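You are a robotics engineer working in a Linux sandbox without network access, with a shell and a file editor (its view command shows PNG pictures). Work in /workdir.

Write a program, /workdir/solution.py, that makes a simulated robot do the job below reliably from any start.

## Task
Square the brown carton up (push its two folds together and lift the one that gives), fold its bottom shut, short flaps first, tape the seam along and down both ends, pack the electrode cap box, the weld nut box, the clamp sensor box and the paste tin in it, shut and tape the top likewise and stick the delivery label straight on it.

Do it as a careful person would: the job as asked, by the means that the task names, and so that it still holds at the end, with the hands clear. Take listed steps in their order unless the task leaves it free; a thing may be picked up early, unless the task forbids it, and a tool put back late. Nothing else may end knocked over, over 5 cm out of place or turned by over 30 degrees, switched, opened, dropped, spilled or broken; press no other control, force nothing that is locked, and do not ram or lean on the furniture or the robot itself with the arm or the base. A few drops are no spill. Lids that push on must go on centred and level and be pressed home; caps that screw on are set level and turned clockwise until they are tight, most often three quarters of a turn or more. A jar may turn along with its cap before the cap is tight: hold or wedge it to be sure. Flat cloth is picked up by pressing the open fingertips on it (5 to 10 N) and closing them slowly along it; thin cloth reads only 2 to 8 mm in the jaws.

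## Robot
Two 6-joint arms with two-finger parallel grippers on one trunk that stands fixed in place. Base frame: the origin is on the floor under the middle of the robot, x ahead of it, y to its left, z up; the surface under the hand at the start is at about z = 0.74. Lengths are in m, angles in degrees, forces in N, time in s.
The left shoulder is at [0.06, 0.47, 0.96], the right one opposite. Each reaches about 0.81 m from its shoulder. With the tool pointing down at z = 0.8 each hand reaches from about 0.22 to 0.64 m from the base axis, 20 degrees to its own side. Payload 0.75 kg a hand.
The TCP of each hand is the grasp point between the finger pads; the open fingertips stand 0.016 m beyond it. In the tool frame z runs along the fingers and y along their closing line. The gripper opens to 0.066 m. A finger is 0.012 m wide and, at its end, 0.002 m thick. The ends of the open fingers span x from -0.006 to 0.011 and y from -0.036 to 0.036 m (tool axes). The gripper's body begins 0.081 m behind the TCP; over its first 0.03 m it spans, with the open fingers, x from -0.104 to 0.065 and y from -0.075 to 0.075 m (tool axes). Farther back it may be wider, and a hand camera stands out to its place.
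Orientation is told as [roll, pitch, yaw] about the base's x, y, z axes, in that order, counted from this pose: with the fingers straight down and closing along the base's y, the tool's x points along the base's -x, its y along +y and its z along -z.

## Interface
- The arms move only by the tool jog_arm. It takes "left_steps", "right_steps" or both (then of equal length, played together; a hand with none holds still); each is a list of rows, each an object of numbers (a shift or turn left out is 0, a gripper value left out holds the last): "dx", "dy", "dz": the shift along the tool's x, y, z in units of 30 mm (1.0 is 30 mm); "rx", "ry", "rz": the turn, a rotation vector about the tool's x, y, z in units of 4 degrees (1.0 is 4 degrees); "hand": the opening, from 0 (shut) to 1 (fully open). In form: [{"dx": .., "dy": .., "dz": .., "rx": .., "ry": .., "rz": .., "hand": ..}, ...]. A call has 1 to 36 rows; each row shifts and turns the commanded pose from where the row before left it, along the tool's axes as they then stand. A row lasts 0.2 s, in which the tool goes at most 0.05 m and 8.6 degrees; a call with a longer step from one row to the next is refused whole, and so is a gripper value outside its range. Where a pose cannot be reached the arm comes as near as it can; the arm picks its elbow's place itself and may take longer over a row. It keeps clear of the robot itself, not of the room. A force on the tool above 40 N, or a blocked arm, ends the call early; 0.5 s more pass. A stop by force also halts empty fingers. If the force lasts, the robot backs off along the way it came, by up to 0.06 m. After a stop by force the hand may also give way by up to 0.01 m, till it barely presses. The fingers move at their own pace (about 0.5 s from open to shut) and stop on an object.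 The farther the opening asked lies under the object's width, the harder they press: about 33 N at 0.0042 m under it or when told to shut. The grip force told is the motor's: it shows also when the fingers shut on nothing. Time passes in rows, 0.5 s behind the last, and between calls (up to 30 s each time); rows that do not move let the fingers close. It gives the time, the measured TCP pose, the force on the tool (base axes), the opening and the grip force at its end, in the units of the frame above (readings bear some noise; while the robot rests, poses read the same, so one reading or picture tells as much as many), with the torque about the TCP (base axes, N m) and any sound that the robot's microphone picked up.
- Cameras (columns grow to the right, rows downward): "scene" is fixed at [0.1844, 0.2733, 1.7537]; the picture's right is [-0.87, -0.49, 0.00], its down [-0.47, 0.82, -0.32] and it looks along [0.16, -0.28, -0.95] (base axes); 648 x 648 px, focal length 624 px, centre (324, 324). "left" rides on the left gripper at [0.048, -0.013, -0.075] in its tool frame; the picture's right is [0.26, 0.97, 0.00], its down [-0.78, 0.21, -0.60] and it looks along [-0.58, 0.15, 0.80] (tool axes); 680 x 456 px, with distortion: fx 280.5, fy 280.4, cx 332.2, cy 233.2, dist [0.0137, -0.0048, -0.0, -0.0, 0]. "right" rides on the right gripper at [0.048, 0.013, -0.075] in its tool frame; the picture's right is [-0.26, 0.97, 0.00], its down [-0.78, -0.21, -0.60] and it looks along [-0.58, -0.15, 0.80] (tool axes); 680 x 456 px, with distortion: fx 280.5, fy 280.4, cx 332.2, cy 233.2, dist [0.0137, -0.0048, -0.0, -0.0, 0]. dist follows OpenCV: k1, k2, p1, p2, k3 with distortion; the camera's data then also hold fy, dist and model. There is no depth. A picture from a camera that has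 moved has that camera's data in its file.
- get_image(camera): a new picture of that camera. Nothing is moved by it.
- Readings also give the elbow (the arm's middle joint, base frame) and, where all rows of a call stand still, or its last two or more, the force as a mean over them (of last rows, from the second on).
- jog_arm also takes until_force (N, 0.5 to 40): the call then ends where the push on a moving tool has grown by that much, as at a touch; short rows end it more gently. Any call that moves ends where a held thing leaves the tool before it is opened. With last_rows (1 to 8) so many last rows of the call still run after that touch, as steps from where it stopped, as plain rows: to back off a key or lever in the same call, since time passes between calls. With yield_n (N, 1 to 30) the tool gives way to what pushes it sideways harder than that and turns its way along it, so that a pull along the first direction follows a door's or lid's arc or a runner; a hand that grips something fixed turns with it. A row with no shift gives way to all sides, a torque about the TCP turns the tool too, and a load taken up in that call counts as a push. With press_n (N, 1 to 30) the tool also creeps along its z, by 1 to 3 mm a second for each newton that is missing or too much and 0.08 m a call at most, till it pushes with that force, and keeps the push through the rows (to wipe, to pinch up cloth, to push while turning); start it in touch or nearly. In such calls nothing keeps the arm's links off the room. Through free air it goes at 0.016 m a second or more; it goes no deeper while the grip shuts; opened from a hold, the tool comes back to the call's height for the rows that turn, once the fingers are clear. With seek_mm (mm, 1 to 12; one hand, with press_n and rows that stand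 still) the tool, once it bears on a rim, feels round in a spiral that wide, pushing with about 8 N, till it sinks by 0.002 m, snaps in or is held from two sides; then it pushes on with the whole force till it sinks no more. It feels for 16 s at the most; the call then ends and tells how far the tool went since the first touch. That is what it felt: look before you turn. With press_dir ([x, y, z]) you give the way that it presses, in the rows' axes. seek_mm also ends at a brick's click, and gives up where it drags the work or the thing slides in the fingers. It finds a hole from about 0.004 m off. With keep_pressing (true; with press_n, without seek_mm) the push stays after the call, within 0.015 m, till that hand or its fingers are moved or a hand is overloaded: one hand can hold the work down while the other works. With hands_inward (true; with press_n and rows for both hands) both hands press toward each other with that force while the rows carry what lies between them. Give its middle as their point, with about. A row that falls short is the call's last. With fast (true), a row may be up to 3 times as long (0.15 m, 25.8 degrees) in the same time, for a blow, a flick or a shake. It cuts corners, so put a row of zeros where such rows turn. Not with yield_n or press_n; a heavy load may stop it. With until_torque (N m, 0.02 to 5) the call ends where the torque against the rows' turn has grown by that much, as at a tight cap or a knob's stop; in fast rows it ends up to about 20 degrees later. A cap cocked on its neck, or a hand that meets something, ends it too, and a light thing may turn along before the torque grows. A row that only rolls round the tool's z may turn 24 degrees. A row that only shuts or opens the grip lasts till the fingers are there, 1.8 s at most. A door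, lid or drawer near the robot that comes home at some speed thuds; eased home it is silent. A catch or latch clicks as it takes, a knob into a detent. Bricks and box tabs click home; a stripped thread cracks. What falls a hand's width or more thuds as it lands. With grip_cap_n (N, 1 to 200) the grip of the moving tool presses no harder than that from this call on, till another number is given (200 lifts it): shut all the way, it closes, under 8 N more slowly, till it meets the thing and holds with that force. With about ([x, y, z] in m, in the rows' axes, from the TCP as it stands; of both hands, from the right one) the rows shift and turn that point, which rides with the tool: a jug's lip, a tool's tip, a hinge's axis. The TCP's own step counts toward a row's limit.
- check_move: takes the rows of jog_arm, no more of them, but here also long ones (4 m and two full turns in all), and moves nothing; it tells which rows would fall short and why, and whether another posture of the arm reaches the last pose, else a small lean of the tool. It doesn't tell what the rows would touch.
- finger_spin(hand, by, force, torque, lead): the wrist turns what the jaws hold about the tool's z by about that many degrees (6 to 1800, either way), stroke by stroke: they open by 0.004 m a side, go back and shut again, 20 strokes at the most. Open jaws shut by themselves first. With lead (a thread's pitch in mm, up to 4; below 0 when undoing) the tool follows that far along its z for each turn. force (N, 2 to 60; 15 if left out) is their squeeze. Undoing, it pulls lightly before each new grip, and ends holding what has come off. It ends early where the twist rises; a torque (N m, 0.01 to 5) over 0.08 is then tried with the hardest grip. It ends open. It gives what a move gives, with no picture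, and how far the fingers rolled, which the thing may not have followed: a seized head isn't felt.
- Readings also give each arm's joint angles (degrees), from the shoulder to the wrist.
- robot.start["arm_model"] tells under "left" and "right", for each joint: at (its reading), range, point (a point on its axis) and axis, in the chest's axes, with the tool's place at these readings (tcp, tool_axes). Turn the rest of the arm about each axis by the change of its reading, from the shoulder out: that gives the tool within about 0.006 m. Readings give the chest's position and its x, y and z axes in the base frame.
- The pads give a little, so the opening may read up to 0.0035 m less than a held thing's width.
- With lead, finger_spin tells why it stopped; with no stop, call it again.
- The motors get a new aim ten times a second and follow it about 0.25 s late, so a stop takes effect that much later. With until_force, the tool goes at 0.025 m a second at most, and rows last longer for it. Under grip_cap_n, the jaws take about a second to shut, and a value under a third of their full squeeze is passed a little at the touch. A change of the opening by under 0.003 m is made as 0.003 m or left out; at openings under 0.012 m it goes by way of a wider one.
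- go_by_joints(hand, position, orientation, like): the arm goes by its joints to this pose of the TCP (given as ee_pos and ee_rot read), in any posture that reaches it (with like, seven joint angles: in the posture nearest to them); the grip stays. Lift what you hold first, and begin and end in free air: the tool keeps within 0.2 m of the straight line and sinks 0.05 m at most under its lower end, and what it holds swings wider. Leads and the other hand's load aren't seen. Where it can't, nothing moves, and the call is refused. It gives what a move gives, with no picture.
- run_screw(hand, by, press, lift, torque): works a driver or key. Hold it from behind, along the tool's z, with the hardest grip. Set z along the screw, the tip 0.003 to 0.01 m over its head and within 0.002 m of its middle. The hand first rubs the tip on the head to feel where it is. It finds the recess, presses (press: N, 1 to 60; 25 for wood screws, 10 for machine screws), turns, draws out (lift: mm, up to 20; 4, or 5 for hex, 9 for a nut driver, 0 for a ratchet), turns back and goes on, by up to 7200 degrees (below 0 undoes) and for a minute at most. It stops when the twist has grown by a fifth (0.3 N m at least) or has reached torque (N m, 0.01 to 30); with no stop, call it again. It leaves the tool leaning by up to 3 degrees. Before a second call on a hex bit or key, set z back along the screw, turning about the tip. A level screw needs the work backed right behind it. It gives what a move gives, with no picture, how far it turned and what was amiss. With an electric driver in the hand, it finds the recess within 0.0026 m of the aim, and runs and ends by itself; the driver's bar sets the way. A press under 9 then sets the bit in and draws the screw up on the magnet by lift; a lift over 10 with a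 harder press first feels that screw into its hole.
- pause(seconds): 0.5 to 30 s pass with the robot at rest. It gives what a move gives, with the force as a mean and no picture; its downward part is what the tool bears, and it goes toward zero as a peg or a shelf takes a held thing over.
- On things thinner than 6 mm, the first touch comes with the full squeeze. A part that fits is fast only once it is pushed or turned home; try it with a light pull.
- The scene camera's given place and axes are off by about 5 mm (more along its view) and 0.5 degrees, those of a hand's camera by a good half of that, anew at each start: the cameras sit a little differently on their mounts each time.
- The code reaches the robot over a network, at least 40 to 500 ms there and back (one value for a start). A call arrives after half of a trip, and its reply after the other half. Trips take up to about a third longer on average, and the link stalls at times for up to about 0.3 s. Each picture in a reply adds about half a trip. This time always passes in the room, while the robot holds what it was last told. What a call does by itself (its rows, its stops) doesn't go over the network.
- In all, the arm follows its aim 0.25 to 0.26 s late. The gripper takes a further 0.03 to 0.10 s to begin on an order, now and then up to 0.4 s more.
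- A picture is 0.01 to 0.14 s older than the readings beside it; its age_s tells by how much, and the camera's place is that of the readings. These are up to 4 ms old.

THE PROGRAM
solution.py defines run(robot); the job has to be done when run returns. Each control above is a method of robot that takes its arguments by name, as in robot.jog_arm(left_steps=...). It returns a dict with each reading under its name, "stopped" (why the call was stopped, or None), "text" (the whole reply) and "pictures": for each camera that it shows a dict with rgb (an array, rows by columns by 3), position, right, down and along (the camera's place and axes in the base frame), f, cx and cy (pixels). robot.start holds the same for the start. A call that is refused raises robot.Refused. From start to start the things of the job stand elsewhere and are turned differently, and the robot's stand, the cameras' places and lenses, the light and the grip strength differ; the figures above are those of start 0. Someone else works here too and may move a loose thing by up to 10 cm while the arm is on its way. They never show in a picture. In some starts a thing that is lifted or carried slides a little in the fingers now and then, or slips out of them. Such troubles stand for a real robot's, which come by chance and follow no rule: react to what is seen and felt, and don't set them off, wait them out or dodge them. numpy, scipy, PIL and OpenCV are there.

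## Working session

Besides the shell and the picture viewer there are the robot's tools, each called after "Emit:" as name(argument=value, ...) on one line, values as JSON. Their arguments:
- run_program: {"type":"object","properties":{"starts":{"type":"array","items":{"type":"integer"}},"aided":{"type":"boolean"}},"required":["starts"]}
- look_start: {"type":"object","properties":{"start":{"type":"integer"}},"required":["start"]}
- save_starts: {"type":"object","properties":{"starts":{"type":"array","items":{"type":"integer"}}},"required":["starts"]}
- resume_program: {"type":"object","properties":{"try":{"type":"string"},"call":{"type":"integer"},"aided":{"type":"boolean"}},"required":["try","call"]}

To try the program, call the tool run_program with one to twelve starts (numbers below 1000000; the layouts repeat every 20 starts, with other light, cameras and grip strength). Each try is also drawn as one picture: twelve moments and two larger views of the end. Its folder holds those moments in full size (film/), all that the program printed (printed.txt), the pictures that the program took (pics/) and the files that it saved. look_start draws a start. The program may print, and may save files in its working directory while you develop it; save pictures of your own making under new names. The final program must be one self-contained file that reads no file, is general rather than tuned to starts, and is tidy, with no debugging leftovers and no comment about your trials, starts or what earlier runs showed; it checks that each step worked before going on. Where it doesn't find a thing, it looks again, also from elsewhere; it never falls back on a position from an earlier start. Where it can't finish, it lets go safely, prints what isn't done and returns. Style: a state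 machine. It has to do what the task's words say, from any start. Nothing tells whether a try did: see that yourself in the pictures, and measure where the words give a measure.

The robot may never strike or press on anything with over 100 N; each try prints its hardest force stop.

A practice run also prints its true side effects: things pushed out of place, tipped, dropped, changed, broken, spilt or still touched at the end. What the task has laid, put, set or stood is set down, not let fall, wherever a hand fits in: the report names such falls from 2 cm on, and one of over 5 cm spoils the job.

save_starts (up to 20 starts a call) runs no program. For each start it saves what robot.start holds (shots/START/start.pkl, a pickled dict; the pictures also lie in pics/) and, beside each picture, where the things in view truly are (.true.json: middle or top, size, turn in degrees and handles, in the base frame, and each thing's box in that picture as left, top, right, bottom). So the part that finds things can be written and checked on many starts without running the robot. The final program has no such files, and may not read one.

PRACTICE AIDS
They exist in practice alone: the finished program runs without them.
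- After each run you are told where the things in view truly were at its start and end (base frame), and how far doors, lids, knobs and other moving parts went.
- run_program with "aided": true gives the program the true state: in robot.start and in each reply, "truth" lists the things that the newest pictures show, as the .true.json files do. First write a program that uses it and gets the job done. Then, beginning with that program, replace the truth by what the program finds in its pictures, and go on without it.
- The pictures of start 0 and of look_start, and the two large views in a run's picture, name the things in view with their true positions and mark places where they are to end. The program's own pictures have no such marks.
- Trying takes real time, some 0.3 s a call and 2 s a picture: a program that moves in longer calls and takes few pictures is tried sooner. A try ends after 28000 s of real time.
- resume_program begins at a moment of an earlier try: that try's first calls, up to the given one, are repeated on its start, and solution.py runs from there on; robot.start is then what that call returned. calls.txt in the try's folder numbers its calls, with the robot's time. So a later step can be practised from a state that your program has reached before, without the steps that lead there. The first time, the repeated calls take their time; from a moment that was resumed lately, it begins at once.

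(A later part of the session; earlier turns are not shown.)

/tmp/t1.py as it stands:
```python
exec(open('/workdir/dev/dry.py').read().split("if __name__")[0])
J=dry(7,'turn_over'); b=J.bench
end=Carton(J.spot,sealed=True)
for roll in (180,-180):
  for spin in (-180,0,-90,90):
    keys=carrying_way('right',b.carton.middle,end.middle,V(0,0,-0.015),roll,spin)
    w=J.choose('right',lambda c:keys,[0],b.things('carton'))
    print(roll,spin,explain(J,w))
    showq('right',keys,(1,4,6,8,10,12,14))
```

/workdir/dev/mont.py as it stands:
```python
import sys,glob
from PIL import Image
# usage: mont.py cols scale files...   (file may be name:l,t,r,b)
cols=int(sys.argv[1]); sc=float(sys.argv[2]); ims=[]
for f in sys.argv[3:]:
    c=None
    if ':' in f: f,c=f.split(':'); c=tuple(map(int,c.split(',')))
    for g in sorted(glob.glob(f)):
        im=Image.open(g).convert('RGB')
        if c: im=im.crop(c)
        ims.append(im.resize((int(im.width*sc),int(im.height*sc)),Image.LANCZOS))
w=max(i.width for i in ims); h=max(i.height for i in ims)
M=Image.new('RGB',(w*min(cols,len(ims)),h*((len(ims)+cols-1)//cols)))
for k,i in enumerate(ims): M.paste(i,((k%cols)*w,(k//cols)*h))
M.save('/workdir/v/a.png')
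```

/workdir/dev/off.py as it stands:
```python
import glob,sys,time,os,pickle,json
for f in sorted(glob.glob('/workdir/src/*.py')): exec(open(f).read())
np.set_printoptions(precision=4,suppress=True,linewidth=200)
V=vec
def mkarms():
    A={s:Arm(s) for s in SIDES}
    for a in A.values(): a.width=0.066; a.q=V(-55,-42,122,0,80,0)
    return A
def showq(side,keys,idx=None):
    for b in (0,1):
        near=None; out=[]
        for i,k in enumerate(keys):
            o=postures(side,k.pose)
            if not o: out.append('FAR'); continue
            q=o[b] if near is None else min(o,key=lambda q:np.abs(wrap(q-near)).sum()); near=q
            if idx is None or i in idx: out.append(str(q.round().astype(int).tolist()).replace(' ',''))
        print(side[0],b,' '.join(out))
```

```bash
cd /workdir; sed -n 381,740p src/70_job.py
```

```text
        return self.choose("left", lambda choice: steadying_way(carton, *choice), choices,
                           things + [solid for q in gun_path for solid in gun.solids(q, gun.load.width)])

    def roll(self, way):
        """The gun's next stage; gives how far from its goal the roller has come to rest."""
        gun = self.arms.right
        self.follow(way)
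        miss = gun.pose(gun.load.point) - gun.goal(gun.load.point)
        if norm(miss) > 0.025:
            raise Failed("the tape gun has caught on the carton")
        return miss

    def tape(self):
        """Run a strip up the right end, along the seam and down the left end."""
        arms, bench = self.arms, self.bench
        things = bench.things("carton")

        def enter():
            way = self.taping(bench.carton, arms.right.load.grip, things)
            if way.merit < 0.1:
                if self.taping(bench.carton, GUN_GRIP, things).merit < 0.1:
                    self.pressing = None
                raise Failed("the tape gun cannot reach round the carton")
            self.enter(way)
            return way

        enter()
        views = bench.pictures("left", "right")
        if not bench.find_carton(views) or bench.carton.flaps.min() < 75:
            self.pressing = None
            raise Failed("the flaps are no longer held shut")
        carton = bench.carton = bench.carton.changed(flaps=[90] * 4)
        self.see_grip(views)
        way = enter()
        arms.sounds.clear()
        self.roll(way)
        if not arms.sounds["rip"]:
            raise Failed("no tape comes off the roll")
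        self.roll(way)
        steady = self.steadying(carton, things, arms.right.line(arms.right.q, sum(way.stages, [])) or ())
        self.pressing = None
        self.shift("left", vec(0, 0.01, 0.03))
        self.enter(steady)
        self.follow(steady)
        along = carton.pose.R[:, 1]
        way = way.moved(Pose(self.roll(way) @ along * along))
        self.roll(way)
        self.roll(way)
        self.shift("left", 0.04 * Z)
        return "return_gun"

    def return_gun(self):
        """Lay the gun aside while it is still needed, and back in its place after that."""
        self.put_gun(self.gun_home if self.bench.carton.sealed else GUN_ASIDE)
        return "check_tape"

    def check_tape(self):
        bench = self.bench
        carton = self.look_at_carton()
        if carton.flaps.min() < 80:
            return self.note_failure("fold_short", "the flaps have opened")
        for side, s in SIDES.items():
            self.watch(carton.pose(0, -s * HALF_LENGTH, 0.02), {side: carton.pose.R @ vec(0, -s * 0.2, 0.16)})
        bare = bench.untaped(bench.pictures("left", "right"))
        if bare:
            return self.note_failure("hold_shut", "there is no tape on the " + bare[0])
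        self.tick("shut and tape the top" if carton.sealed else "shut and tape the bottom")
        return "peel_label" if carton.sealed else "turn_over"

    def turn_over(self):
        """Turn the carton onto its taped bottom."""
        if (self.look_at_carton() if self.bench.doubts else self.bench.carton).sealed:
            return "pack"
        end = Carton(self.spots[True], spread=180 - self.bench.carton.spread, sealed=True)
        self.carry(lambda: self.turning_ways(self.bench.carton, end), end)
        return "pack"

    # ------------------------------------------------------------ the items

    def approach_item(self, item, plan):
        return self.approach(item.name, lambda views: self.bench.find_item(item, views), lambda: item.pose, plan)[0]

    def handling(self, side, item, tilts, onward):
        """The ways to take an item and to put it down, which `onward(side, load)` gives, for the grip that suits both."""
        things = self.bench.things(item)

        def ways(grip):
            taking = self.choose(side, lambda grip: lowering_way(item.pose @ grip, FULL_OPENING), [grip], things)
            return [taking, onward(side, held_item(item, grip)) if taking.merit > 0 else taking]

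        grips = sorted(item.grips(tilts), key=lambda grip: sum(grip.gap(tried)[1] < 35 for tried in item.failed_grips))
        return first_good(map(ways, grips), least_merit, 0.5)

    def take(self, item, plan):
        """Grip an item and lift it; gives the hand and its load."""
        way = self.approach_item(item, lambda: plan()[:1])
        arm = self.arms[way.side]
        item.failed_grips.append(way.choice)
        self.follow(way)
        self.arms.grip(way.side, 0)
        if abs(arm.width - item.size[1]) > 0.008:
            raise Failed(f"the {way.side} hand has missed the {item.name}")
        arm.load = held_item(item, way.choice)
        item.pose = None
        self.shift(way.side, 0.08 * Z)
        item.failed_grips.pop()
        return way.side, arm.load

    def put(self, way):
        """Set the item in the hand down at the end of the way, and leave it."""
        arm = self.arms[way.side]
        item, opening = arm.load.thing, min(arm.load.width + 0.012, FULL_OPENING)
        back = [Key(key.pose, opening, pace=0.012) for key in way.stages[0][-2::-1]]
        self.enter(way)
        self.arms.follow(**{way.side: way.stages[0][:-1]})
        self.arms.sink(way.side, LAST_STRETCH + 0.003, 0.003)
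        self.arms.grip(way.side, opening)
        item.pose, arm.load = item.resting(place_of(arm.goal @ arm.load.grip.inverse())), NOTHING
        self.arms.follow(**{way.side: back})

    def free_places(self, item, places, suits=lambda pose: True):
        """The item's poses at the first of the places that are free and suit."""
        crowd = Crowd(self.bench.things(item) + FURNITURE[1:])
        poses = (item.resting((*place, yaw)) for place in places for yaw in range(0, 180, 30))
        free = (pose for pose in poses for skin in [item.solid(pose).skin(0.02)] if self.bench.inset(skin) > 0.005 and crowd.distance(skin) > 0.025)
        return list(islice(filter(suits, free), 24))

    def setting(self, side, load, poses):
        flips = [pose @ level(0 * Z, flip) for pose in poses for flip in (0, 180)]
        return self.choose(side, lambda pose: lowering_way(pose @ load.grip, None), flips, self.bench.things(load.thing), holding=load)

    def move_item(self, item, **poses):
        """Move an item, with the left hand if it can, to one of the poses given for that hand."""
        def setting(side, load):
            return self.setting(side, load, poses[side])

        self.put(setting(*self.take(item, lambda: first_good((self.handling(side, item, SLANTED, setting) for side in SIDES), least_merit, 0.4))))

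    def put_aside(self, side):
        """Set the item in a hand down on a free part of the table."""
        load = self.arms[side].load
        self.put(self.setting(side, load, self.free_places(load.thing, ASIDE if side == "left" else BETWEEN_HANDS)))

    def packing(self, side, load):
        carton, item = self.bench.carton, load.thing
        choices = [(spin, lean) for lean in (5, 10, 0) for spin in np.arange(90, 450, 30 if item.round else 180)]
        return self.choose(side, lambda choice: packing_way(carton, item, load.grip, *choice), choices,
                           self.bench.things(item, "carton"), carton.changed(flaps=[-5] * 4).solids(), 0.5, load)

    def pack(self):
        """Put the next item into the carton; the left hand first brings it into the right one's reach if need be."""
        bench = self.bench
        if not self.loose_items():
            return "fold_short"
        if not self.look_at_carton().sealed:
            return self.note_failure("turn_over", "the carton is not on its bottom")
        self.keep_at_spot()
        item = min(self.loose_items(), key=lambda item: norm(item.pose.p - shoulder("right")))

        def plan():
            return self.handling("right", item, UPRIGHT, self.packing)

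        def suits(pose):
            return self.choose("right", lambda grip: lowering_way(pose @ grip, FULL_OPENING), item.grips(UPRIGHT), bench.things(item)).merit > 0.5

        if plan()[0].merit < 0.4:
            poses = self.free_places(item, BETWEEN_HANDS, suits)
            self.move_item(item, left=poses, right=poses)
        self.park("left")
        self.put(self.packing(*self.take(item, plan)))
        self.look_for(item)
        if item.pose:
            raise Failed(f"the {item} is not in the carton")
        return "pack"

    def look_for(self, item):
        """Find an item that has left the hand, and tick it off if it lies in the carton."""
        bench = self.bench
        if not bench.find_item(item, bench.pictures("right")):
            self.watch(item.pose.p, {"right": 0.33 * Z})
            if not bench.find_item(item, bench.pictures("right")):
                self.look_round(item.name, lambda views: bench.find_item(item, views), item.pose.p, "left", "right")
        if bench.carton.sealed and np.all(np.abs(bench.carton.pose.inverse()(item.pose.p)) < (HALF_WIDTH, HALF_LENGTH, HALF_HEIGHT)):
            item.pose = None
            self.tick(f"pack the {item}")

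    # ------------------------------------------------------------ the label

    def laying(self, carton, grip, *without):
        return self.choose("left", lambda pitch: laying_way(carton.label_place(), grip, pitch), (30, 35, 40),
                           self.bench.things("carton", "label", *without), carton.solids(), holding=held_label(grip))

    def label_ways(self, carton, *without):
        """The left hand's ways to peel the label off and to lay it on, for the pinch that suits both."""
        bench = self.bench
        things = bench.things("carton", "label", *without) + carton.solids()

        def ways(grip):
            peeling = self.choose("left", lambda pitch: peeling_way(bench.label, grip, pitch), (28, 35), things, good=0.1)
            return [peeling, self.laying(carton, grip, *without) if peeling.merit > 0 else peeling]

        grips = [label_grip(skew, flip) for skew in (0, -15, 15, -30, 30, -45) for flip in (1, -1)]
        return first_good(map(ways, grips), least_merit, 0.5)

    def peel_label(self):
        """Peel the label off its feeder with the left hand."""
        arms, bench = self.arms, self.bench
        way, = self.approach("label", bench.find_label, lambda: bench.label, lambda: self.label_ways(bench.carton)[:1])
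        self.follow(way)
        arms.grip("left", 0)
        grip = tipped(bench.label, way.choice).inverse() @ arms.left.goal
        arms.left.load = held_label(grip)
        self.follow(way)
        return "lay_label"

    def dabbing(self, label, stations, opening):
        return self.choose("right", lambda choice: dabbing_way(label, stations, opening, *choice),
                           [(tilt, spin) for tilt in (0, 10, 20, 30) for spin in (0, 180)],
                           self.bench.things("carton") + self.arms.left.solids()[:4])

    def lay_label(self):
        """See how the label sits in the hand, lay it on the carton, and hold it down while the left hand lets go."""
        arms, bench = self.arms, self.bench
        self.enter(self.laying(bench.carton, arms.left.load.grip))
        self.watch(bench.carton.label_place().p, {"right": vec(0, -0.12, 0.2)})
        views = bench.pictures("right")
        grip = bench.find_label_grip(views, arms.left.load.grip)
        arms.left.load = held_label(grip) if grip else NOTHING
        if not grip:
            return self.note_failure("peel_label", "the label is not in the hand")
        if not bench.find_carton(views):
            self.look_round("carton", bench.find_carton, bench.carton.middle.p, "right")
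        laying = self.laying(bench.carton, grip)
        self.enter(laying)
        self.follow(laying)
        self.follow(laying)
        arms.left.load, bench.label = NOTHING, None
        holding = self.dabbing(bench.carton.label_place(), (0.045, 0.02, -0.005), 0.04)
        arms.travel("right", holding.path[0], bench.things(), 0.04)
        for way in (holding, laying, holding):
            self.follow(way)
        return "press_label"

    def find_stuck_label(self):
        """The label's pose on the carton."""
        bench = self.bench
        for offset in (vec(0, -0.12, 0.2), vec(-0.1, -0.05, 0.25), vec(0.03, -0.2, 0.25)):
            self.watch(bench.carton.label_place().p, {"right": offset})
            views = bench.pictures("right")
            label = bench.find_carton(views) and bench.find_stuck_label(views, bench.carton.label_place())
            if label:
                return label
        raise Failed("the label is not to be seen on the carton")

    def press_label(self):
        """Press the label on all over, and see that it is straight."""
        bench = self.bench
        self.park("left")
        label = self.find_stuck_label()
        for opening in (0, 0.056):
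            way = self.dabbing(label, np.linspace(0.049, -0.049, 8), opening)
            self.enter(way)
            self.follow(way)
            self.follow(way)
        slant = wrap(place_of(self.find_stuck_label())[2] - place_of(bench.carton.label_place())[2], 180)
        print('   label slant', slant)
        if abs(slant) < 6:
            self.tick("stick the label on straight")
        return "tidy"

    def tidy(self):
        """See that the tape gun lies where it was."""
        bench = self.bench
        for _ in range(3 if self.gun_home else 0):
            self.look_round("tape gun", bench.find_gun, bench.gun(0.05, 0, 0), "right")
            distance, angle = bench.gun.gap(self.gun_home)
            if distance < 0.025 and angle < 15:
                return "withdraw"
            self.take_gun()
            self.put_gun(self.gun_home)
        return "withdraw"

    def withdraw(self):
        for side in SIDES:
            self.with_room(lambda: self.park(side))

    # ------------------------------------------------------------ running

    def tick(self, step):
        if step in self.to_do:
            self.to_do.remove(step)
            self.failures.clear()

    def note_failure(self, state, reason):
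        print(f"{state}: {reason}")
        self.failures[state] += 1
        self.failed_state = self.failed_state if state == "recover" else state
        return "recover" if self.failures[state] <= RETRIES else "give_up"

    def free_hands(self):
        """Find out what the hands still hold, and take them out of what they touch; a hand that holds the flaps shut stays."""
        arms = self.arms
        for side in SIDES:
            arm = arms[side]
            if arm.load is not NOTHING:
                with suppress(Failed):
                    arms.grip(side, 0)
                arms.wait(1.5)
            if arm.has_lost_load():
                self.bench.dropped(arm.load.thing, arm.pose @ arm.load.grip.inverse())
                self.fallen += [arm.load.thing] * isinstance(arm.load.thing, Item)
                arm.load = NOTHING
        for side in ("left", "right"):
            arm = arms[side]
            if arm.load is NOTHING and arm.opening in (0, None) and arm.width < 0.06:
                arms.grip(side, arm.width + 0.01)
        if self.pressing:
            arms.follow(left=[self.pressing])
        self.back_off("right")
        if not self.pressing:
            self.back_off("left")

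    def recover(self):
        """After a failure, get the hands free and name the state that takes the job up again."""
        self.free_hands()
        for side in SIDES:
            if isinstance(self.arms[side].load.thing, Item):
                self.put_aside(side)
        while self.fallen:
            self.look_for(self.fallen.pop())
        if self.arms.left.load.thing == "label":
            return "lay_label"
        if self.arms.right.load is not NOTHING:
            self.put_gun(GUN_ASIDE)
        return "fetch_gun" if self.pressing else TAKE_UP.get(self.failed_state, self.failed_state)

    def give_up(self):
        """Let go of all, put the tape gun back and take the hands away, as far as that can be done."""
        self.pressing = None
        for state in ("recover", "tidy", "free_hands", "withdraw"):
            try:
                self.step(state)
            except Failed as failure:
                print(f"{state}: {failure}")

    def step(self, state):
        return getattr(self, state)()

    def run(self, state="survey"):
        while state:
            try:
                state = self.step(state)
            except Failed as failure:
                state = self.note_failure(state, failure)
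        print("not done: " + ", ".join(self.to_do) if self.to_do else "done")


def run(robot):
    Job(robot).run()
```

```bash
cd /workdir; cat src/16_things.py src/65_hands.py; cat src/15_solids.py
```

```text
# ---------------------------------------------------------------- the other things' shapes

class Item:
    """A thing to pack. `pose` is that of its middle, with x along its length; None once it is packed."""

    def __init__(self, name, colour, size, slot):
        self.name, self.colour, self.size, self.slot = name, colour, vec(*size), vec(*slot)
        self.round = size[0] == size[1]
        self.pose, self.failed_grips = None, []

    def __str__(self):
        return self.name

    def resting(self, place):
        return level((*place[:2], TABLE + self.size[2] / 2), place[2])

    def solid(self, pose=None):
        return Solid(pose or self.pose, self.size)

    def grips(self, tilts):
        """Poses of the tool, in the item's axes, that take it across its width."""
        point = (max(self.size[2] - 0.01, 0.024) - self.size[2] / 2) * Z
        return [Pose(point, turn(spin * Z) @ turn(pitch * Y) @ turn(roll * X) @ DOWN)
                for pitch, roll in tilts for spin in range(0, 360, 30 if self.round else 180)]

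    def label(self, place):
        """The white label on its top."""
        top = self.resting(place) + Z * self.size[2] / 2
        return [drum(top.p, 0.0265, 0)[::2] if self.round else Solid(top, self.size * (0.9, 0.735, 0)).corners()]


def packing_list():
    """The items, each with its corner of the carton as signs of x and y."""
    return [Item("electrode cap box", "orange", (0.088, 0.04, 0.028), (1, -1)),
            Item("weld nut box", "green", (0.07, 0.048, 0.038), (1, 1)),
            Item("clamp sensor box", "blue", (0.095, 0.045, 0.034), (-1, 1)),
            Item("paste tin", "yellow", (0.056, 0.056, 0.037), (-1, -1))]


# The tape gun's axes: x from the middle of its handle to its head, z up as it lies on its side.
GUN_PARTS = [span((-0.06, 0.08), (-0.014, 0.014), (-0.018, 0.018)), span((0.17, 0.246), (-0.045, 0.0), (-0.028, 0.028)),
             *(Solid(level((0.127, 0.026, 0), angle), (0.1, 0.041, 0.052)) for angle in (0, 45, 90, 135))]
GUN_MASS, GUN_CENTRE, GUN_DROOPS = 0.4, vec(0.113, 0.01, 0), (22, 43)
ROLLER, ROLLER_RADIUS = vec(0.233, -0.0314, 0), 0.012
GUN_GRIP, GUN_GRIP_REVERSED = (Pose((0.05, 0, 0.005), turn(yaw * Z) @ DOWN) for yaw in (180, 0))


def gun_resting(place):
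    return level((*place[:2], TABLE + 0.029), place[2])


def gun_pieces(pose, whole_roll=False):
    """Its red handle and the red hub of its roll; or the whole roll, and its rear part for a camera that is too near to see all."""
    roll, hub = drum((0.127, 0.0265, 0), 0.0533, 0.048), drum((0.127, 0.0265, 0.027), 0.0363, 0)[::2]
    pieces = [span((-0.06, 0.0675), (-0.0102, 0.0102), (-0.015, 0.015)).corners(), span((0.055, 0.0675), (-0.0102, 0.0102), (-0.026, 0)).corners()]
    return [pose(piece) for piece in pieces + ([roll, roll[roll[:, 0] < 0.14]] if whole_roll else [hub])]


# The label's axes: x along it, from the end that hangs over the feeder's edge.
LABEL_SIZE, FEEDER_HEIGHT = vec(0.114, 0.076, 0), 0.075
LABEL_PINCH = vec(-0.04, 0, 0)
FEEDER = span((-0.035, 0.087), (-0.061, 0.061), (-FEEDER_HEIGHT, 0))


def label_resting(place):
    return level((*place[:2], TABLE + FEEDER_HEIGHT), place[2])


LEAFLET_WIDTH, LEAFLET_HEIGHT, LEAFLET_LEAN = 0.42, 0.306, 30.0
BACK_WALL = span((0.76, 0.9), (-1, 1), (TABLE, 1.6))


# ---------------------------------------------------------------- planning and looking

PARK = vec(-55, -42, 122, 0, 80, 0)


class Way:
    """A hand's keys in stages, with what was chosen for them, how well the arm gets through them, and its joint path."""

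    def __init__(self, side, stages=(), choice=None, merit=-np.inf, path=None):
        self.side, self.stages, self.choice, self.merit, self.path = side, list(stages), choice, merit, path

    def moved(self, shift):
        stages = [[Key(shift @ key.pose, key.opening, shift.R @ key.push, key.pace) for key in stage] for stage in self.stages]
        return Way(self.side, stages, self.choice, self.merit, self.path)


def first_good(options, merit=lambda option: option.merit, good=0.8):
    """The first option that is good enough, else the best one."""
    best = None
    for option in options:
        if best is None or merit(option) > merit(best):
            best = option
        if merit(best) > good:
            break
    return best


def least_merit(ways):
    return min(way.merit for way in ways)


class Hands:
    """Chooses the hands' ways among the things on the bench, and takes hands and cameras where they are needed."""

    def __init__(self, robot):
        self.arms = Arms(robot)
        self.bench = Bench(robot, self.arms)

    def choose(self, side, make, choices, clear, touched=(), good=0.8, holding=None, bend=1):
        """The way `make(choice)` for the first of the choices that the arm manages well, else for the best.

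        `holding` tells what the hand will hold by then, if not what it holds now; `bend` is the side to which the wrist is best bent.
        """
        clear, touched = Crowd(clear), Crowd(list(touched) + FURNITURE)
        arm, best = copy.copy(self.arms[side]), Way(side)
        if holding:
            arm.load, arm.width = holding, holding.width
        for choice in choices:
            stages = make(choice)
            merit, path = arm.rehearse(sum(stages, []), clear, touched, bend, best.merit)
            if merit > best.merit:
                best = Way(side, stages, choice, merit, path)
            if merit > good:
                break
        return best

    def with_room(self, move):
        """Make a free move; if it finds no way, park the idle hands and try again."""
        try:
            move()
        except NoWay:
            for side in ("left", "right", "left"):
                if self.arms[side].idle():
                    with suppress(NoWay):
                        self.park(side)
            move()

    def enter(self, *ways):
        """Take the hands to where their ways begin."""
        def move():
            for way in ways:
                arm, second = self.arms[way.side], self.arms[other(way.side)]
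                crowd = Crowd(second.solids())
                if len(ways) == 1 and second.idle() and min(arm.clearance(q, crowd, arm.width) for q in way.path) < 0.012:
                    self.park(second.side)
                self.arms.travel(way.side, way.path[0], self.bench.things(), way.stages[0][0].opening)

        for way in ways:
            if way.merit < 0:
                raise Failed(f"the {way.side} hand cannot get at its work")
        self.with_room(move)

    def follow(self, *ways):
        """Go through the next stage of each way, in step."""
        self.arms.follow(**{way.side: way.stages.pop(0) for way in ways})

    def shift(self, side, shift, opening=None):
        """Move a hand straight by so much, no longer pushing."""
        goal = self.arms[side].goal
        self.arms.follow(**{side: [Key(goal), Key(goal + shift, opening, pace=0.012)]})

    def back_off(self, side):
        """Take a hand out of whatever it may touch, in short straight steps."""
        arm = self.arms[side]
        crowd = Crowd(self.bench.things() + FURNITURE + self.arms[other(side)].solids())

        def merit(direction):
            path = arm.line(arm.q, [Key(arm.goal + length * direction) for length in (0.01, 0.025, 0.04)])
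            if not path or min(map(comfort, path)) < min(0, comfort(arm.q)):
                return -np.inf
            return np.mean([arm.clearance(q, crowd, arm.width) for q in path]) + 0.006 * direction @ natural

        for _ in range(4):
            natural = -arm.goal.R[:, 2] if arm.load is NOTHING else Z
            directions = [unit(natural + aside) for aside in (0 * Z, Z, -X, Y, -Y, 2 * Y, -2 * Y, X)]
            if arm.clearance(arm.q, crowd, arm.width) < 0.025 and merit(max(directions, key=merit)) > -np.inf:
                self.shift(side, 0.04 * max(directions, key=merit))

    def watch(self, target, offsets):
        self.with_room(lambda: [self.aim(side, target, offset) for side, offset in offsets.items()])

    def aim(self, side, target, offset):
        """Take a hand's camera to about `offset` from the target, with the target clear of the fingers."""
        arm, things = self.arms[side], self.bench.things()
        crowd = Crowd(things + FURNITURE + self.arms[other(side)].solids())
        toward = unit((shoulder(side) - target - offset) * (1, 1, 0))
        options = []
        for detour in (0 * Z, 0.06 * Z, 0.06 * toward, 0.06 * toward + 0.07 * Z, 0.14 * toward, 0.14 * toward + 0.1 * Z, 0.24 * toward):
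            eye = target + offset + detour
            for roll in range(0, 360, 15):
                camera = Pose(eye, axes_zx(target - eye, vec(1, 0.2, 0.1)) @ turn(roll * Z) @ turn(-20 * X))
                q = arm.reach(camera @ CAMERA_ON_TOOL[side].inverse())
                if q is not None and comfort(q) > 0.6:
                    options.append((norm((q - arm.q) * (1, 1, 1, 0.6, 0.6, 0.4)) + 1000 * norm(detour), q))
        for _, q in sorted(options, key=lambda option: option[0]):
            if arm.clearance(q, crowd, FULL_OPENING) > 0.035:
                return self.arms.travel(side, q, things, FULL_OPENING if arm.load is NOTHING else None)
        self.park(side)

    def park(self, side):
        if np.abs(self.arms[side].q - PARK).max() > 5:
            self.arms.travel(side, PARK, self.bench.things(), FULL_OPENING if self.arms[side].load is NOTHING else None)

    def look_round(self, name, find, target, *sides):
        """Find a thing near the target with the scene camera and these hands' cameras, from one place after another."""
        for bearing, distance, height in ((0, 0.28, 0.22), (30, 0.2, 0.3), (-30, 0.3, 0.28)):
            self.watch(target, {side: turn(SIDES[side] * (bearing - 100) * Z) @ vec(distance, 0, height) for side in sides})
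            if find(self.bench.pictures(*sides)):
                return
        raise Failed(f"the {name} is not to be seen")

    def approach(self, name, find, where, plan):
        """Take the hands to the ways that `plan` gives, and give these once the thing is seen to be still there."""
        confirmed = False
        for _ in range(4):
            ways, before = plan(), where()
            sides = [way.side for way in ways]
            self.enter(*ways)
            seen = find(self.bench.pictures(*sides))
            if confirmed and not seen:
                return ways
            if not seen:
                self.look_round(name, find, before.p, *sides)
            distance, angle = before.gap(where())
            confirmed = distance < 0.012 and angle < 6
            if confirmed and seen:
                return [way.moved(where() @ before.inverse()) for way in ways]
        raise Failed(f"the {name} does not stay in its place")


# ---------------------------------------------------------------- solids

class Solid:
    """A block with its middle and axes at `pose`."""

    def __init__(self, pose, size):
        self.pose = pose
        self.size = np.array(size, float)

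    def moved(self, pose):
        return Solid(pose @ self.pose, self.size)

    def corners(self):
        return self.pose(np.array([(x, y, z) for x in (-0.5, 0.5) for y in (-0.5, 0.5) for z in (-0.5, 0.5)]) * self.size)

    def skin(self, spacing):
        """Points spread over its faces."""
        ticks = [np.linspace(-0.5, 0.5, int(np.ceil(length / spacing)) + 1) for length in self.size]
        grid = np.stack(np.meshgrid(*ticks), -1).reshape(-1, 3)
        return self.pose(grid[np.abs(grid).max(1) > 0.499] * self.size)


def span(xs, ys, zs):
    low, high = np.sort([xs, ys, zs]).T
    return Solid(Pose((low + high) / 2), high - low)


def drum(middle, radius, height):
    """Points round both ends of an upright cylinder."""
    return np.array([(radius * cosd(a), radius * sind(a), z * height) for a in range(0, 360, 15) for z in (-0.5, 0.5)]) + middle


class Crowd:
    """Solids gathered for quick tests of distance."""

    def __init__(self, solids):
        self.middles = np.array([s.pose.p for s in solids]).reshape(-1, 3)
        self.axes = np.array([s.pose.R for s in solids]).reshape(-1, 3, 3)
        self.halves = np.array([s.size / 2 for s in solids]).reshape(-1, 1, 3)

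    def distance(self, points, horizon=0.06):
        """The least distance from the points to a solid: below zero inside one, and `horizon` at the most."""
        middle = points.mean(0)
        radius = np.linalg.norm(points - middle, axis=1).max()
        near = self.distances(middle[None], slice(None))[:, 0] < radius + horizon
        return min(horizon, float(self.distances(points, near).min())) if near.any() else horizon

    def distances(self, points, chosen):
        over = np.abs((points - self.middles[chosen, None]) @ self.axes[chosen]) - self.halves[chosen]
        return np.linalg.norm(np.maximum(over, 0), axis=2) + np.minimum(over.max(2), 0)


WRIST_PARTS = [span((-0.026, 0.026), (-0.075, 0.075), (-0.112, -0.081)),
               span((0.026, 0.066), (-0.03, 0.03), (-0.112, -0.078)),
               span((-0.107, -0.026), (-0.022, 0.022), (-0.13, -0.081)),
               span((-0.045, 0.035), (-0.036, 0.036), (-0.22, -0.112))]
WRIST_SKIN = np.vstack([part.skin(0.02) for part in WRIST_PARTS])
FINGER_SKIN = np.array([(x * (1 + 22 * back), y * (0.003 + 0.38 * back), 0.016 - back)
                        for back in np.linspace(0, 0.09, 8) for x in (-0.006, 0.009) for y in (0, 1)])
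FOREARM_PART = span((-0.032, 0.032), (-0.036, 0.036), (-0.33, 0))
FOREARM_SKIN = FOREARM_PART.skin(0.04)
BEAM_FRONT = 0.173
FURNITURE = [span((-0.5, 1.2), (-1.2, 1.2), (0.5, TABLE)), span((-0.5, BEAM_FRONT), (-0.7, 0.7), (0.5, 0.843))]


def hand_skin(width):
    finger = FINGER_SKIN + Y * width / 2
    return np.vstack([WRIST_SKIN, finger, finger * (1, -1, 1)])


def hand_solids(width):
    return WRIST_PARTS + [span((-0.012, 0.016), (-width / 2 - 0.014, width / 2 + 0.014), (-0.025, 0.016)),
                          span((-0.018, 0.026), (-width / 2 - 0.034, width / 2 + 0.034), (-0.081, -0.025))]


# ---------------------------------------------------------------- the carton's shape

LENGTH, WIDTH, HEIGHT, CARD = 0.24, 0.17, 0.101, 0.004
FLAT = 2.5
WALLS = ("front", "right", "back", "left")
HINGE = {"front": 0.0505, "back": 0.0505, "left": 0.047, "right": 0.047}
FLAP = {"front": 0.087, "back": 0.087, "left": 0.086, "right": 0.086}
HALF_LENGTH, HALF_WIDTH, HALF_HEIGHT = LENGTH / 2 + CARD, WIDTH / 2 + CARD, HEIGHT / 2 + CARD / 2


class Carton:
    """The carton on the table. In its own axes x runs across it, y along it and z through its two ends.

    `place` is (x, y, yaw) of its middle. Lying, its +z end faces the robot. `spread` is the angle between
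    the front and the left wall: 0 when flat, 90 when square. `flaps` holds the angles of the flaps at the
    +z end, 0 when open and 90 when shut; `sealed` tells whether the other end is shut.
    """

    def __init__(self, place, lying=False, spread=90.0, sealed=False, flaps=(0, 0, 0, 0)):
        self.place, self.lying, self.spread, self.sealed = np.array(place, float), lying, spread, sealed
        self.flaps = np.array(flaps, float)
        rise = CARD + WIDTH / 2 * sind(spread) if lying else HALF_HEIGHT if sealed else HINGE["front"] + FLAP["front"]
        self.middle = level((*place[:2], TABLE + rise), place[2])
        self.pose = self.middle @ Pose(R=turn(-90 * lying * Y))

    def changed(self, **changes):
        return Carton(**{name: changes.get(name, getattr(self, name)) for name in ("place", "lying", "spread", "sealed", "flaps")})

    def fold(self, name):
        """A fold between two walls, named by the wall that follows it."""
        across = WIDTH / 2 * vec(sind(self.spread), -cosd(self.spread), 0)
        x, y = {"front": (-1, 1), "right": (-1, -1), "back": (1, -1), "left": (1, 1)}[name]
        return x * across + y * LENGTH / 2 * Y

    def wall(self, name):
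        """The middle of a wall; x points out of the carton."""
        start, end = self.fold(name), self.fold(WALLS[(WALLS.index(name) + 1) % 4])
        R = axes_zy(Z, end - start)
        return self.pose @ Pose((start + end) / 2 + R[:, 0] * CARD / 2, R)

    def underside(self):
        """The level pose of the wall on which it lies."""
        return Pose((*self.wall("front").p[:2], TABLE), self.middle.R)

    def opened(self, underside, spread):
        """The carton as it would lie on that underside."""
        return self.changed(place=(*underside(0, -WIDTH / 2 * cosd(spread), 0)[:2], place_of(underside)[2]), spread=spread)

    def flap(self, end, name, angle=None):
        """The middle of a flap's crease; x points out of its outer face and z toward its free edge."""
        if angle is None:
            angle = self.flaps[WALLS.index(name)] if end > 0 else 90 * self.sealed
        return self.wall(name) @ Pose(R=np.diag([1.0, end, end])) @ Pose(HINGE[name] * Z, turn(-angle * Y))

    def label_place(self):
        """Where the label is to be: on the near long flap, along the seam."""
        return self.pose @ level((-0.041, 0, HALF_HEIGHT), -90)

    def is_flat(self):
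        return bool(self.spread < 6)

    def way_out(self):
        """The shift that takes it out from under the robot's beam, if it lies there."""
        depth = BEAM_FRONT - np.vstack(self.pieces())[:, 0].min()
        return (depth + 0.015) * (depth > 0) * X

    def short_flaps_in(self):
        return min(self.flaps[1], self.flaps[3]) > 68

    def solids(self):
        panels = []
        for name in WALLS:
            long = name in ("front", "back")
            panels.append(Solid(self.wall(name), (CARD, LENGTH if long else WIDTH, HEIGHT)))
            panels += [Solid(self.flap(end, name) @ Pose(FLAP[name] / 2 * Z), (CARD, LENGTH if long else WIDTH - 0.006, FLAP[name]))
                       for end in (1, -1)]
        return panels

    def pieces(self):
        return [panel.corners() for panel in self.solids()]
```

```bash
cd /workdir; cat dev/harness.py; cat dev/x2.py; cat dev/t1.py | head -50; ls runs/113_start25 | head -50; grep -n "not to be\|cannot\|pack" runs/113_start25/log.txt | cut -c1-260 | head -40
```

```text
# ======== development harness
import sys
TRACE={}; OUT=sys.stdout
import pickle, sys, types, traceback, time, glob, os
np.set_printoptions(precision=3, suppress=True, linewidth=200)
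def mm(v): return str(np.round(np.asarray(v)*1000).astype(int).tolist()).replace(' ','')
def dg(v): return str(np.round(np.asarray(v)).astype(int).tolist()).replace(' ','')
def pl(p): return '(%d,%d,%.1f)'%(round(p[0]*1000),round(p[1]*1000),p[2])
class Proxy:
    def __init__(s, robot): s.r=robot; s.n=0; s.t=0; s.Refused=robot.Refused; s.start=robot.start; s.truth={}; s.last=None; s.pics=0
    def __getattr__(s, name):
        f=getattr(s.r,name)
        def call(**k):
            s.n+=1
            r=f(**k); s.last=r if 'left_wrist_force' in r else s.last; s.t=r.get('time',s.t)
            if name=='get_image': s.pics+=1
            for t in r.get('truth') or []: s.truth[t['name']]=t
            if r.get('stopped'): print('   STOP #%d t%d'%(s.n,s.t),r['stopped'],'F',dg(r['left_wrist_force']),dg(r['right_wrist_force']))
            for l in r['text'].split('\n'):
                if 'heard' in l or 'short' in l or 'left the' in l or 'slid' in l: print('   NOTE #%d t%d'%(s.n,s.t),l[:200])
            return r
        return call
def true_carton(T):
    try:
        w=[np.array(T[n]['centre']) for n in ('brown carton','brown carton back wall','brown carton left wall')]
    except KeyError: return '?'
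    c=(w[0]+w[1])/2; d=w[2]-c
    s='%s z%d'%(pl([c[0],c[1],heading(d)-90]),c[2]*1000)
    s+=' sp%s'%T['brown carton left wall'].get('now')
    for e in ('bottom','top'):
        a=[T.get('brown carton %s %s flap'%(n,e),{}).get('now') or 0 for n in WALLS]
        if max(np.abs(a))>2: s+=' %s%s'%(e[0],dg(a))
    return s.replace(', ',',')
def hook(J,P):
    b=J.bench
    def wrapf(name,show):
        f=getattr(Bench,name)
        def g(self,*a):
            if name in ('find_carton','find_grip','find_gun') and len(a[0])<5:
                vs=[copy.copy(v) for v in a[0]]
                for v in vs: v.maps={}; v.rgb=cv2.imencode('.png',v.rgb)[1]
                pickle.dump((vs,self.carton,self.doubts,dict(P.truth),{n:(self.arms[n].pose,self.arms[n].solids()) for n in SIDES},self.gun),open('%s_%d.pkl'%(name[5:],P.n),'wb'))
            r=f(self,*a)
            try: print('   #%d t%d %s %s %s'%(P.n,P.t,name[5:],'ok' if r else 'NO',show(r,*a)))
            except Exception as e: print('   log',name,repr(e))
            return r
        setattr(Bench,name,g)
    def tr(n):
        t=P.truth.get(n)
        return '' if not t else '| %s %s'%(mm(t['centre']),t.get('yaw'))
    def sc(r,*a):
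        c=b.carton; return '%s sp%.0f %s'%(pl(c.place),c.spread,dg(c.flaps))+(' | '+true_carton(P.truth) if P.truth else '')
    wrapf('find_carton',sc); wrapf('find_flat_carton',sc)
    wrapf('find_item',lambda r,it,v:'%s %s %s'%(it.name[:5],pl(place_of(it.pose)),tr(it.name)))
    wrapf('find_gun',lambda r,v:'%s %s'%(pl(place_of(b.gun)),str(P.truth.get('red tape gun',{}).get('handles',''))[:150]))
    wrapf('find_label',lambda r,v:'%s %s'%(pl(place_of(b.label)),tr('delivery label')))
    wrapf('find_grip',lambda r,v,g:'%s %s'%(mm((g.inverse()@r).p),rotvec((g.inverse()@r).R).round(1)))
    en=Hands.enter
    def enter(self,*ways):
        print('   #%d enter'%P.n,*['%s %.1f %s'%(w.side[0],w.merit,short(w.choice)) for w in ways]); en(self,*ways)
    Hands.enter=enter
def trace(J,P,every=1,cams=('scene',)):
    fo=Arms.follow
    def follow(self,**tr):
        n=len(next(iter(tr.values())))
        for i in range(0,n,every):
            fo(self,**{s:k[i:i+every] for s,k in tr.items()}); snap(J,*cams)
            print('     #%d k%d'%(P.n,min(i+every,n)-1),*['%s%s e%s F%s w%.1f'%(s[0],mm(self[s].pose.p),mm(self[s].pose.p-self[s].goal.p),dg(P.last[s+'_wrist_force']),self[s].width*1000) for s in tr],true_carton(P.truth))
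    Arms.follow=follow
    return lambda: setattr(Arms,'follow',fo)
def short(c):
    if isinstance(c,Pose): return 'P'+mm(c.p)+dg(to_euler(c.R))
    if isinstance(c,(tuple,list)): return '('+','.join(map(short,c))+')'
    return '%.3g'%c if isinstance(c,(float,int,np.number)) else str(c)
def register():
    m=types.ModuleType('sol'); m.__dict__.update(globals()); sys.modules['sol']=m
    for v in list(globals().values()):
        if isinstance(v,type) and v.__module__==Pose.__module__ and v is not Pose: v.__module__='sol'
    Pose.__module__='sol'
def save(J,P,state):
    J.robot=J.arms.robot=J.bench.robot=None
    pickle.dump((J,P.n,state),open('state_%d.pkl'%P.n,'wb'))
    J.robot=J.arms.robot=J.bench.robot=P
def snap(J,*cams):
    for c in cams or ('scene',): J.bench.robot.get_image(camera=c)
def run(robot):
    sys.stdout=open('log.txt','w',buffering=1)
    register(); P=Proxy(robot); state='survey'
    if RESUME:
        J,P.n,state=pickle.load(open('/workdir/runs/%s/state_%d.pkl'%RESUME[:2],'rb'))
        J.robot=J.arms.robot=J.bench.robot=P; J.arms.note(robot.start)
        for k,v in Job(P).__dict__.items(): J.__dict__.setdefault(k,v)
        J.arms.__dict__.setdefault('sounds',Counter())
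        for s in SIDES: J.arms[s].__dict__.setdefault('adrift',False)
        if len(RESUME)>2: state=RESUME[2]
    else: J=Job(P); J.robot=P
    hook(J,P); step=Job.step; t0=time.process_time()
    def stepped(self,state):
        print('#%d t%d cpu%d pic%d == %s'%(P.n,P.t,time.process_time()-t0,P.pics,state)); save(self,P,state)
        if state in UNTIL and (not RESUME or P.n>RESUME[1]): raise SystemExit
        undo=trace(self,P,*TRACE[state]) if state in TRACE else lambda:0
        try:
            r=step(self,state); undo(); return r
        except (Failed,robot.Refused) as e:
            print('   FAILED #%d'%P.n,e,[f.name for f in traceback.extract_tb(e.__traceback__)][2:])
            if not RECOVER: snap(self,'scene','left','right'); print(true_carton(P.truth)); raise SystemExit
            raise
    Job.step=stepped
    try: J.run(state)
    except SystemExit: pass
    except Exception: traceback.print_exc(file=sys.stdout)
    print('end #%d t%d cpu%d'%(P.n,P.t,time.process_time()-t0)); sys.stdout=OUT
def _tr(name):
    f=getattr(Hands,name)
    def g(self,*w):
        f(self,*w)
        if sys._getframe(1).f_code.co_name in ('square','carry','fold_short','fold_long','roll','tape','lay_label','hold_shut'):
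            snap(self); print('    #%d %s'%(self.robot.n,name[0]),true_carton(self.robot.truth),dg(self.arms.left.force),dg(self.arms.right.force))
    setattr(Hands,name,g)
_tr('follow'); _tr('shift')
exec(open('/workdir/dev/off.py').read())
from PIL import Image
import types
m=types.ModuleType('sol'); m.__dict__.update(globals()); sys.modules['sol']=m
def loadview(J,f):
    cam=f[:-4].split('_')[-1]
    j=json.load(open(f[:-4]+'.json')); j['rgb']=np.array(Image.open(f).convert('RGB'))
    v=View(cam,j)
    if cam in SIDES: v.angles=min(postures(cam,v.told@CAMERA_ON_TOOL[cam].inverse()),key=lambda q:-q[4])
    v.correct(J.bench.errors[cam]); v.table=J.bench.tones[cam]
    return v
if __name__=='__main__':
    d='/workdir/runs/094_start12/'
    J,n,st=pickle.load(open(d+'state_85.pkl','rb'))
    vs=[loadview(J,d+'pics/'+f) for f in ('115_scene.png','117_right.png','116_left.png')]
    J.arms.left.angles=vs[2].angles
    g=J.arms.left.load.grip
    for sub_ in (vs[:2],vs[:1],vs[1:2],vs):
        J.bench.find_label_grip(sub_,g)
    g2=Pose(LABEL_PINCH+(0.004,0,0),turn(18*Z))@Pose(-LABEL_PINCH)@g
    r=J.bench.find_label_grip(vs[:2],g2); print(r.gap(g))
    c=J.bench.carton
    pl=level((*c.wall('back').p[:2], c.wall('back').p[2]+CARD/2), c.place[2]-90)
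    vs=[loadview(J,d+'pics/'+f) for f in ('185_scene.png','186_right.png')]
    r=J.bench.find_stuck_label(vs,pl); print(place_of(pl),place_of(r))
calls.txt
carton_105.pkl
carton_110.pkl
carton_138.pkl
carton_145.pkl
carton_155.pkl
carton_160.pkl
carton_170.pkl
carton_173.pkl
carton_184.pkl
carton_193.pkl
carton_224.pkl
carton_255.pkl
carton_265.pkl
carton_274.pkl
carton_314.pkl
carton_327.pkl
carton_382.pkl
carton_422.pkl
carton_448.pkl
carton_488.pkl
carton_493.pkl
carton_498.pkl
carton_503.pkl
carton_508.pkl
carton_513.pkl
film
film.png
grip_208.pkl
grip_213.pkl
grip_216.pkl
grip_219.pkl
grip_224.pkl
gun_196.pkl
gun_199.pkl
gun_37.pkl
gun_40.pkl
gun_516.pkl
log.txt
pics
printed.txt
solution.py
state_0.pkl
state_105.pkl
state_133.pkl
state_148.pkl
state_170.pkl
state_193.pkl
state_202.pkl
state_220.pkl
110:#269 t590 cpu26 pic108 == pack
119:#309 t675 cpu28 pic117 == pack
123:   FAILED #319 the left hand has missed the weld nut box ['pack', 'move_item', 'take']
124:pack: the left hand has missed the weld nut box
126:#322 t701 cpu29 pic122 == pack
140:   FAILED #377 the weld nut box is not in the carton ['pack']
141:pack: the weld nut box is not in the carton
143:#377 t810 cpu32 pic141 == pack
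152:#417 t892 cpu36 pic150 == pack
158:   FAILED #428 stopped in row 8 (left hand): the held thing left the tool; the commanded pose is now the measured one ['pack', 'move_item', 'take', 'g', 'shift', 'follow', 'play', 'jog', 'check']
159:pack: stopped in row 8 (left hand): the held thing left the tool; the commanded pose is now the measured one
164:#443 t938 cpu37 pic162 == pack
173:#483 t1025 cpu39 pic171 == pack
176:   FAILED #488 the left hand cannot get at its work ['pack', 'move_item', 'take', 'approach_item', 'approach', 'enter', 'enter']
177:pack: the left hand cannot get at its work
179:#488 t1035 cpu39 pic174 == pack
182:   FAILED #493 the left hand cannot get at its work ['pack', 'move_item', 'take', 'approach_item', 'approach', 'enter', 'enter']
183:pack: the left hand cannot get at its work
185:#493 t1040 cpu40 pic177 == pack
188:   FAILED #498 the left hand cannot get at its work ['pack', 'move_item', 'take', 'approach_item', 'approach', 'enter', 'enter']
189:pack: the left hand cannot get at its work
191:#498 t1044 cpu41 pic180 == pack
194:   FAILED #503 the left hand cannot get at its work ['pack', 'move_item', 'take', 'approach_item', 'approach', 'enter', 'enter']
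195:pack: the left hand cannot get at its work
197:#503 t1049 cpu41 pic183 == pack
200:   FAILED #508 the left hand cannot get at its work ['pack', 'move_item', 'take', 'approach_item', 'approach', 'enter', 'enter']
201:pack: the left hand cannot get at its work
203:#508 t1053 cpu42 pic186 == pack
206:   FAILED #513 the left hand cannot get at its work ['pack', 'move_item', 'take', 'approach_item', 'approach', 'enter', 'enter']
207:pack: the left hand cannot get at its work
214:not done: pack the weld nut box, shut and tape the top, stick the label on straight
```

```bash
cd /workdir; sed -n 108,176p runs/113_start25/log.txt | cut -c1-200; grep -n "get_image" runs/113_start25/calls.txt | sed -n 120,165p | cut -c1-100 | tr '\n' ';'; ls runs/113_start25/pics | grep png | sed -n 120,170p | tr '\n' ' '
```

```text
   #265 t569 carton ok (382,-204,25.2) sp88 [96,84,94,90] | (382,-202,25.4) z876 sp87.7 b[90,90,90,90] t[-1,0,3,0]
    #269 f (401,-191,17.2) z792 sp87.7 b[90,90,90,90] [5,-10,-9] [-9,1,6]
#269 t590 cpu26 pic108 == pack
   #274 t599 carton ok (400,-193,16.7) sp93 [4,1,0,2] | (401,-191,17.2) z792 sp87.7 b[90,90,90,90]
   #274 enter l 0.6 P[0,0,7][0,0,0]
   #277 t605 item ok clamp (281,121,90.0) | [280,122,757] -90.0
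   #280 enter l 1.0 P[265,45,757][180,0,180]
   #291 enter r 1.0 P[0,0,7][0,0,0]
   #294 t642 item ok clamp (263,48,-0.4) | [263,48,757] 180.0
   #297 enter r 0.4 (270,5)
   #309 t675 item ok clamp (342,-153,-75.7) | [345,-150,764] 105.0
#309 t675 cpu28 pic117 == pack
   #314 t686 carton ok (400,-192,16.6) sp93 [4,0,0,3] | (401,-191,17.2) z792 sp87.7 b[90,90,90,90]
   #314 enter l 1.0 P[0,0,9][0,0,0]
   #317 t692 item ok weld  (357,168,100.1) | [356,170,759] 100.0
   FAILED #319 the left hand has missed the weld nut box ['pack', 'move_item', 'take']
pack: the left hand has missed the weld nut box
#319 t697 cpu29 pic122 == recover
#322 t701 cpu29 pic122 == pack
   #327 t707 carton ok (400,-193,16.6) sp93 [5,0,0,2] | (401,-191,17.2) z792 sp87.7 b[90,90,90,90]
   #327 enter l 1.0 P[0,0,9][0,0,180]
   #330 t712 item ok weld  (385,122,100.0) | [384,124,759] 100.0
   #330 enter l 0.1 P[0,0,9][15,25,180]
   #333 t715 item ok weld  (385,122,100.1) | [384,124,759] 100.0
   #336 enter l 0.9 P[250,45,759][180,0,0]
   #347 enter r 0.8 P[0,0,9][0,0,180]
   #350 t754 item ok weld  (251,50,176.0) | [251,51,759] 176.0
   #353 enter r 0.5 (90,5)
   #364 t786 item NO weld  (422,-132,108.3) | [428,-123,766] 106.0
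   #367 t789 item NO weld  (422,-132,108.3) | [428,-123,766] 106.0
   #372 t800 item NO weld  (422,-132,108.3) | [428,-123,766] 106.0
   #377 t810 item ok weld  (608,64,89.9) | [428,-123,766] 106.0
   FAILED #377 the weld nut box is not in the carton ['pack']
pack: the weld nut box is not in the carton
#377 t810 cpu32 pic141 == recover
#377 t810 cpu32 pic141 == pack
   #382 t818 carton ok (400,-193,16.6) sp93 [4,0,0,3] | (401,-190,17.2) z792 sp87.7 b[90,90,90,90]
   #382 enter l 1.0 P[0,0,8][0,0,0]
   #385 t823 item ok paste (452,158,0.0) | [451,160,758] 171.0
   #388 enter l 1.0 P[265,45,758][180,0,180]
   #399 enter r 1.0 P[0,0,8][0,0,120]
   #402 t860 item ok paste (264,50,0.0) | [264,49,758] 171.0
   #405 enter r 0.5 (330,5)
   #417 t892 item ok paste (374,-253,-14.2) | [377,-251,766] 158.0
#417 t892 cpu36 pic150 == pack
   #422 t902 carton ok (400,-193,16.6) sp93 [2,0,0,3] | (401,-190,17.2) z792 sp87.7 b[90,90,90,90]
   #422 enter l 1.0 P[0,0,10][0,0,0]
   #425 t906 item ok elect (280,243,30.3) | [278,245,754] 31.0
   STOP #428 t914 stopped in row 8 (left hand): the held thing left the tool; the commanded pose is now the measured one F [0,0,0] [0,1,0]
   NOTE #428 t914 stopped in row 8 (left hand): the held thing left the tool; the commanded pose is now the measured one
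   FAILED #428 stopped in row 8 (left hand): the held thing left the tool; the commanded pose is now the measured one ['pack', 'move_item', 'take', 'g', 'shift', 'follow', 'play', 'jog', 'check']
pack: stopped in row 8 (left hand): the held thing left the tool; the commanded pose is now the measured one
#428 t914 cpu37 pic155 == recover
   #433 t918 item NO elect (281,245,30.1) | [276,250,754] 27.0
   #437 t927 item NO elect (281,245,30.1) | [276,250,754] 27.0
   #443 t938 item ok elect (278,249,27.0) | [276,250,754] 27.0
#443 t938 cpu37 pic162 == pack
   #448 t948 carton ok (400,-193,16.7) sp93 [3,1,0,2] | (401,-190,17.2) z792 sp87.7 b[90,90,90,90]
   #448 enter l 1.0 P[0,0,10][0,-20,180]
   #451 t955 item ok elect (278,249,27.1) | [276,250,754] 27.0
   #454 enter l 1.0 P[250,45,754][180,0,180]
   #464 enter r 0.7 P[0,0,10][0,0,0]
   #467 t990 item ok elect (250,48,0.4) | [249,49,754] 1.0
   #470 enter r 0.5 (90,5)
   #483 t1025 item ok elect (458,-234,104.7) | [457,-232,761] 105.0
#483 t1025 cpu39 pic171 == pack
   #488 t1035 carton ok (400,-193,16.8) sp93 [3,1,0,3] | (401,-190,17.2) z792 sp87.7 b[90,90,90,90]
   #488 enter l -inf None
   FAILED #488 the left hand cannot get at its work ['pack', 'move_item', 'take', 'approach_item', 'approach', 'enter', 'enter']
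314:314 687.4 s get_image;316:316 692.2 s get_image;317:317 692.5 s get_image;325:325 708.0 s get_image;326:326 708.3 s get_image;327:327 708.5 s get_image;329:329 712.9 s get_image;330:330 713.2 s get_image;332:332 715.8 s get_image;333:333 716.0 s get_image;349:349 754.6 s get_image;350:350 754.9 s get_image;363:363 786.5 s get_image;364:364 786.8 s get_image;366:366 789.9 s get_image;367:367 790.2 s get_image;370:370 800.5 s get_image;371:371 800.8 s get_image;372:372 801.1 s get_image;375:375 810.6 s get_image;376:376 811.0 s get_image;377:377 811.2 s get_image;380:380 819.1 s get_image;381:381 819.4 s get_image;382:382 819.6 s get_image;384:384 823.7 s get_image;385:385 824.0 s get_image;401:401 860.1 s get_image;402:402 860.4 s get_image;416:416 892.2 s get_image;417:417 892.5 s get_image;420:420 902.1 s get_image;421:421 902.4 s get_image;422:422 902.7 s get_image;424:424 906.4 s get_image;425:425 906.6 s get_image;432:432 919.0 s get_image;433:433 919.3 s get_image;436:436 927.5 s get_image;437:437 927.8 s get_image;441:441 939.0 s get_image;442:442 939.2 s get_image;443:443 939.6 s get_image;446:446 948.5 s get_image;447:447 948.8 s get_image;448:448 949.1 s get_image;336_right.png 339_scene.png 340_left.png 341_right.png 343_scene.png 344_left.png 352_scene.png 353_left.png 354_right.png 356_scene.png 357_left.png 359_scene.png 360_left.png 377_scene.png 378_right.png 391_scene.png 392_right.png 394_scene.png 395_right.png 398_scene.png 399_left.png 400_right.png 403_scene.png 404_left.png 405_right.png 408_scene.png 409_left.png 410_right.png 412_scene.png 413_left.png 429_scene.png 430_right.png 444_scene.png 445_right.png 448_scene.png 449_left.png 450_right.png 452_scene.png 453_left.png 460_scene.png 461_right.png 464_scene.png 465_right.png 469_scene.png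 470_left.png 471_right.png 474_scene.png 475_left.png 476_right.png 478_scene.png 479_left.png 
```

```bash
cd /workdir; p=runs/113_start25/pics; python dev/mont.py 3 0.7 $p/391_scene.png $p/392_right.png $p/395_right.png $p/399_left.png $p/400_right.png $p/404_left.png  $p/460_scene.png $p/461_right.png $p/465_right.png
```

```text
(no output)
```

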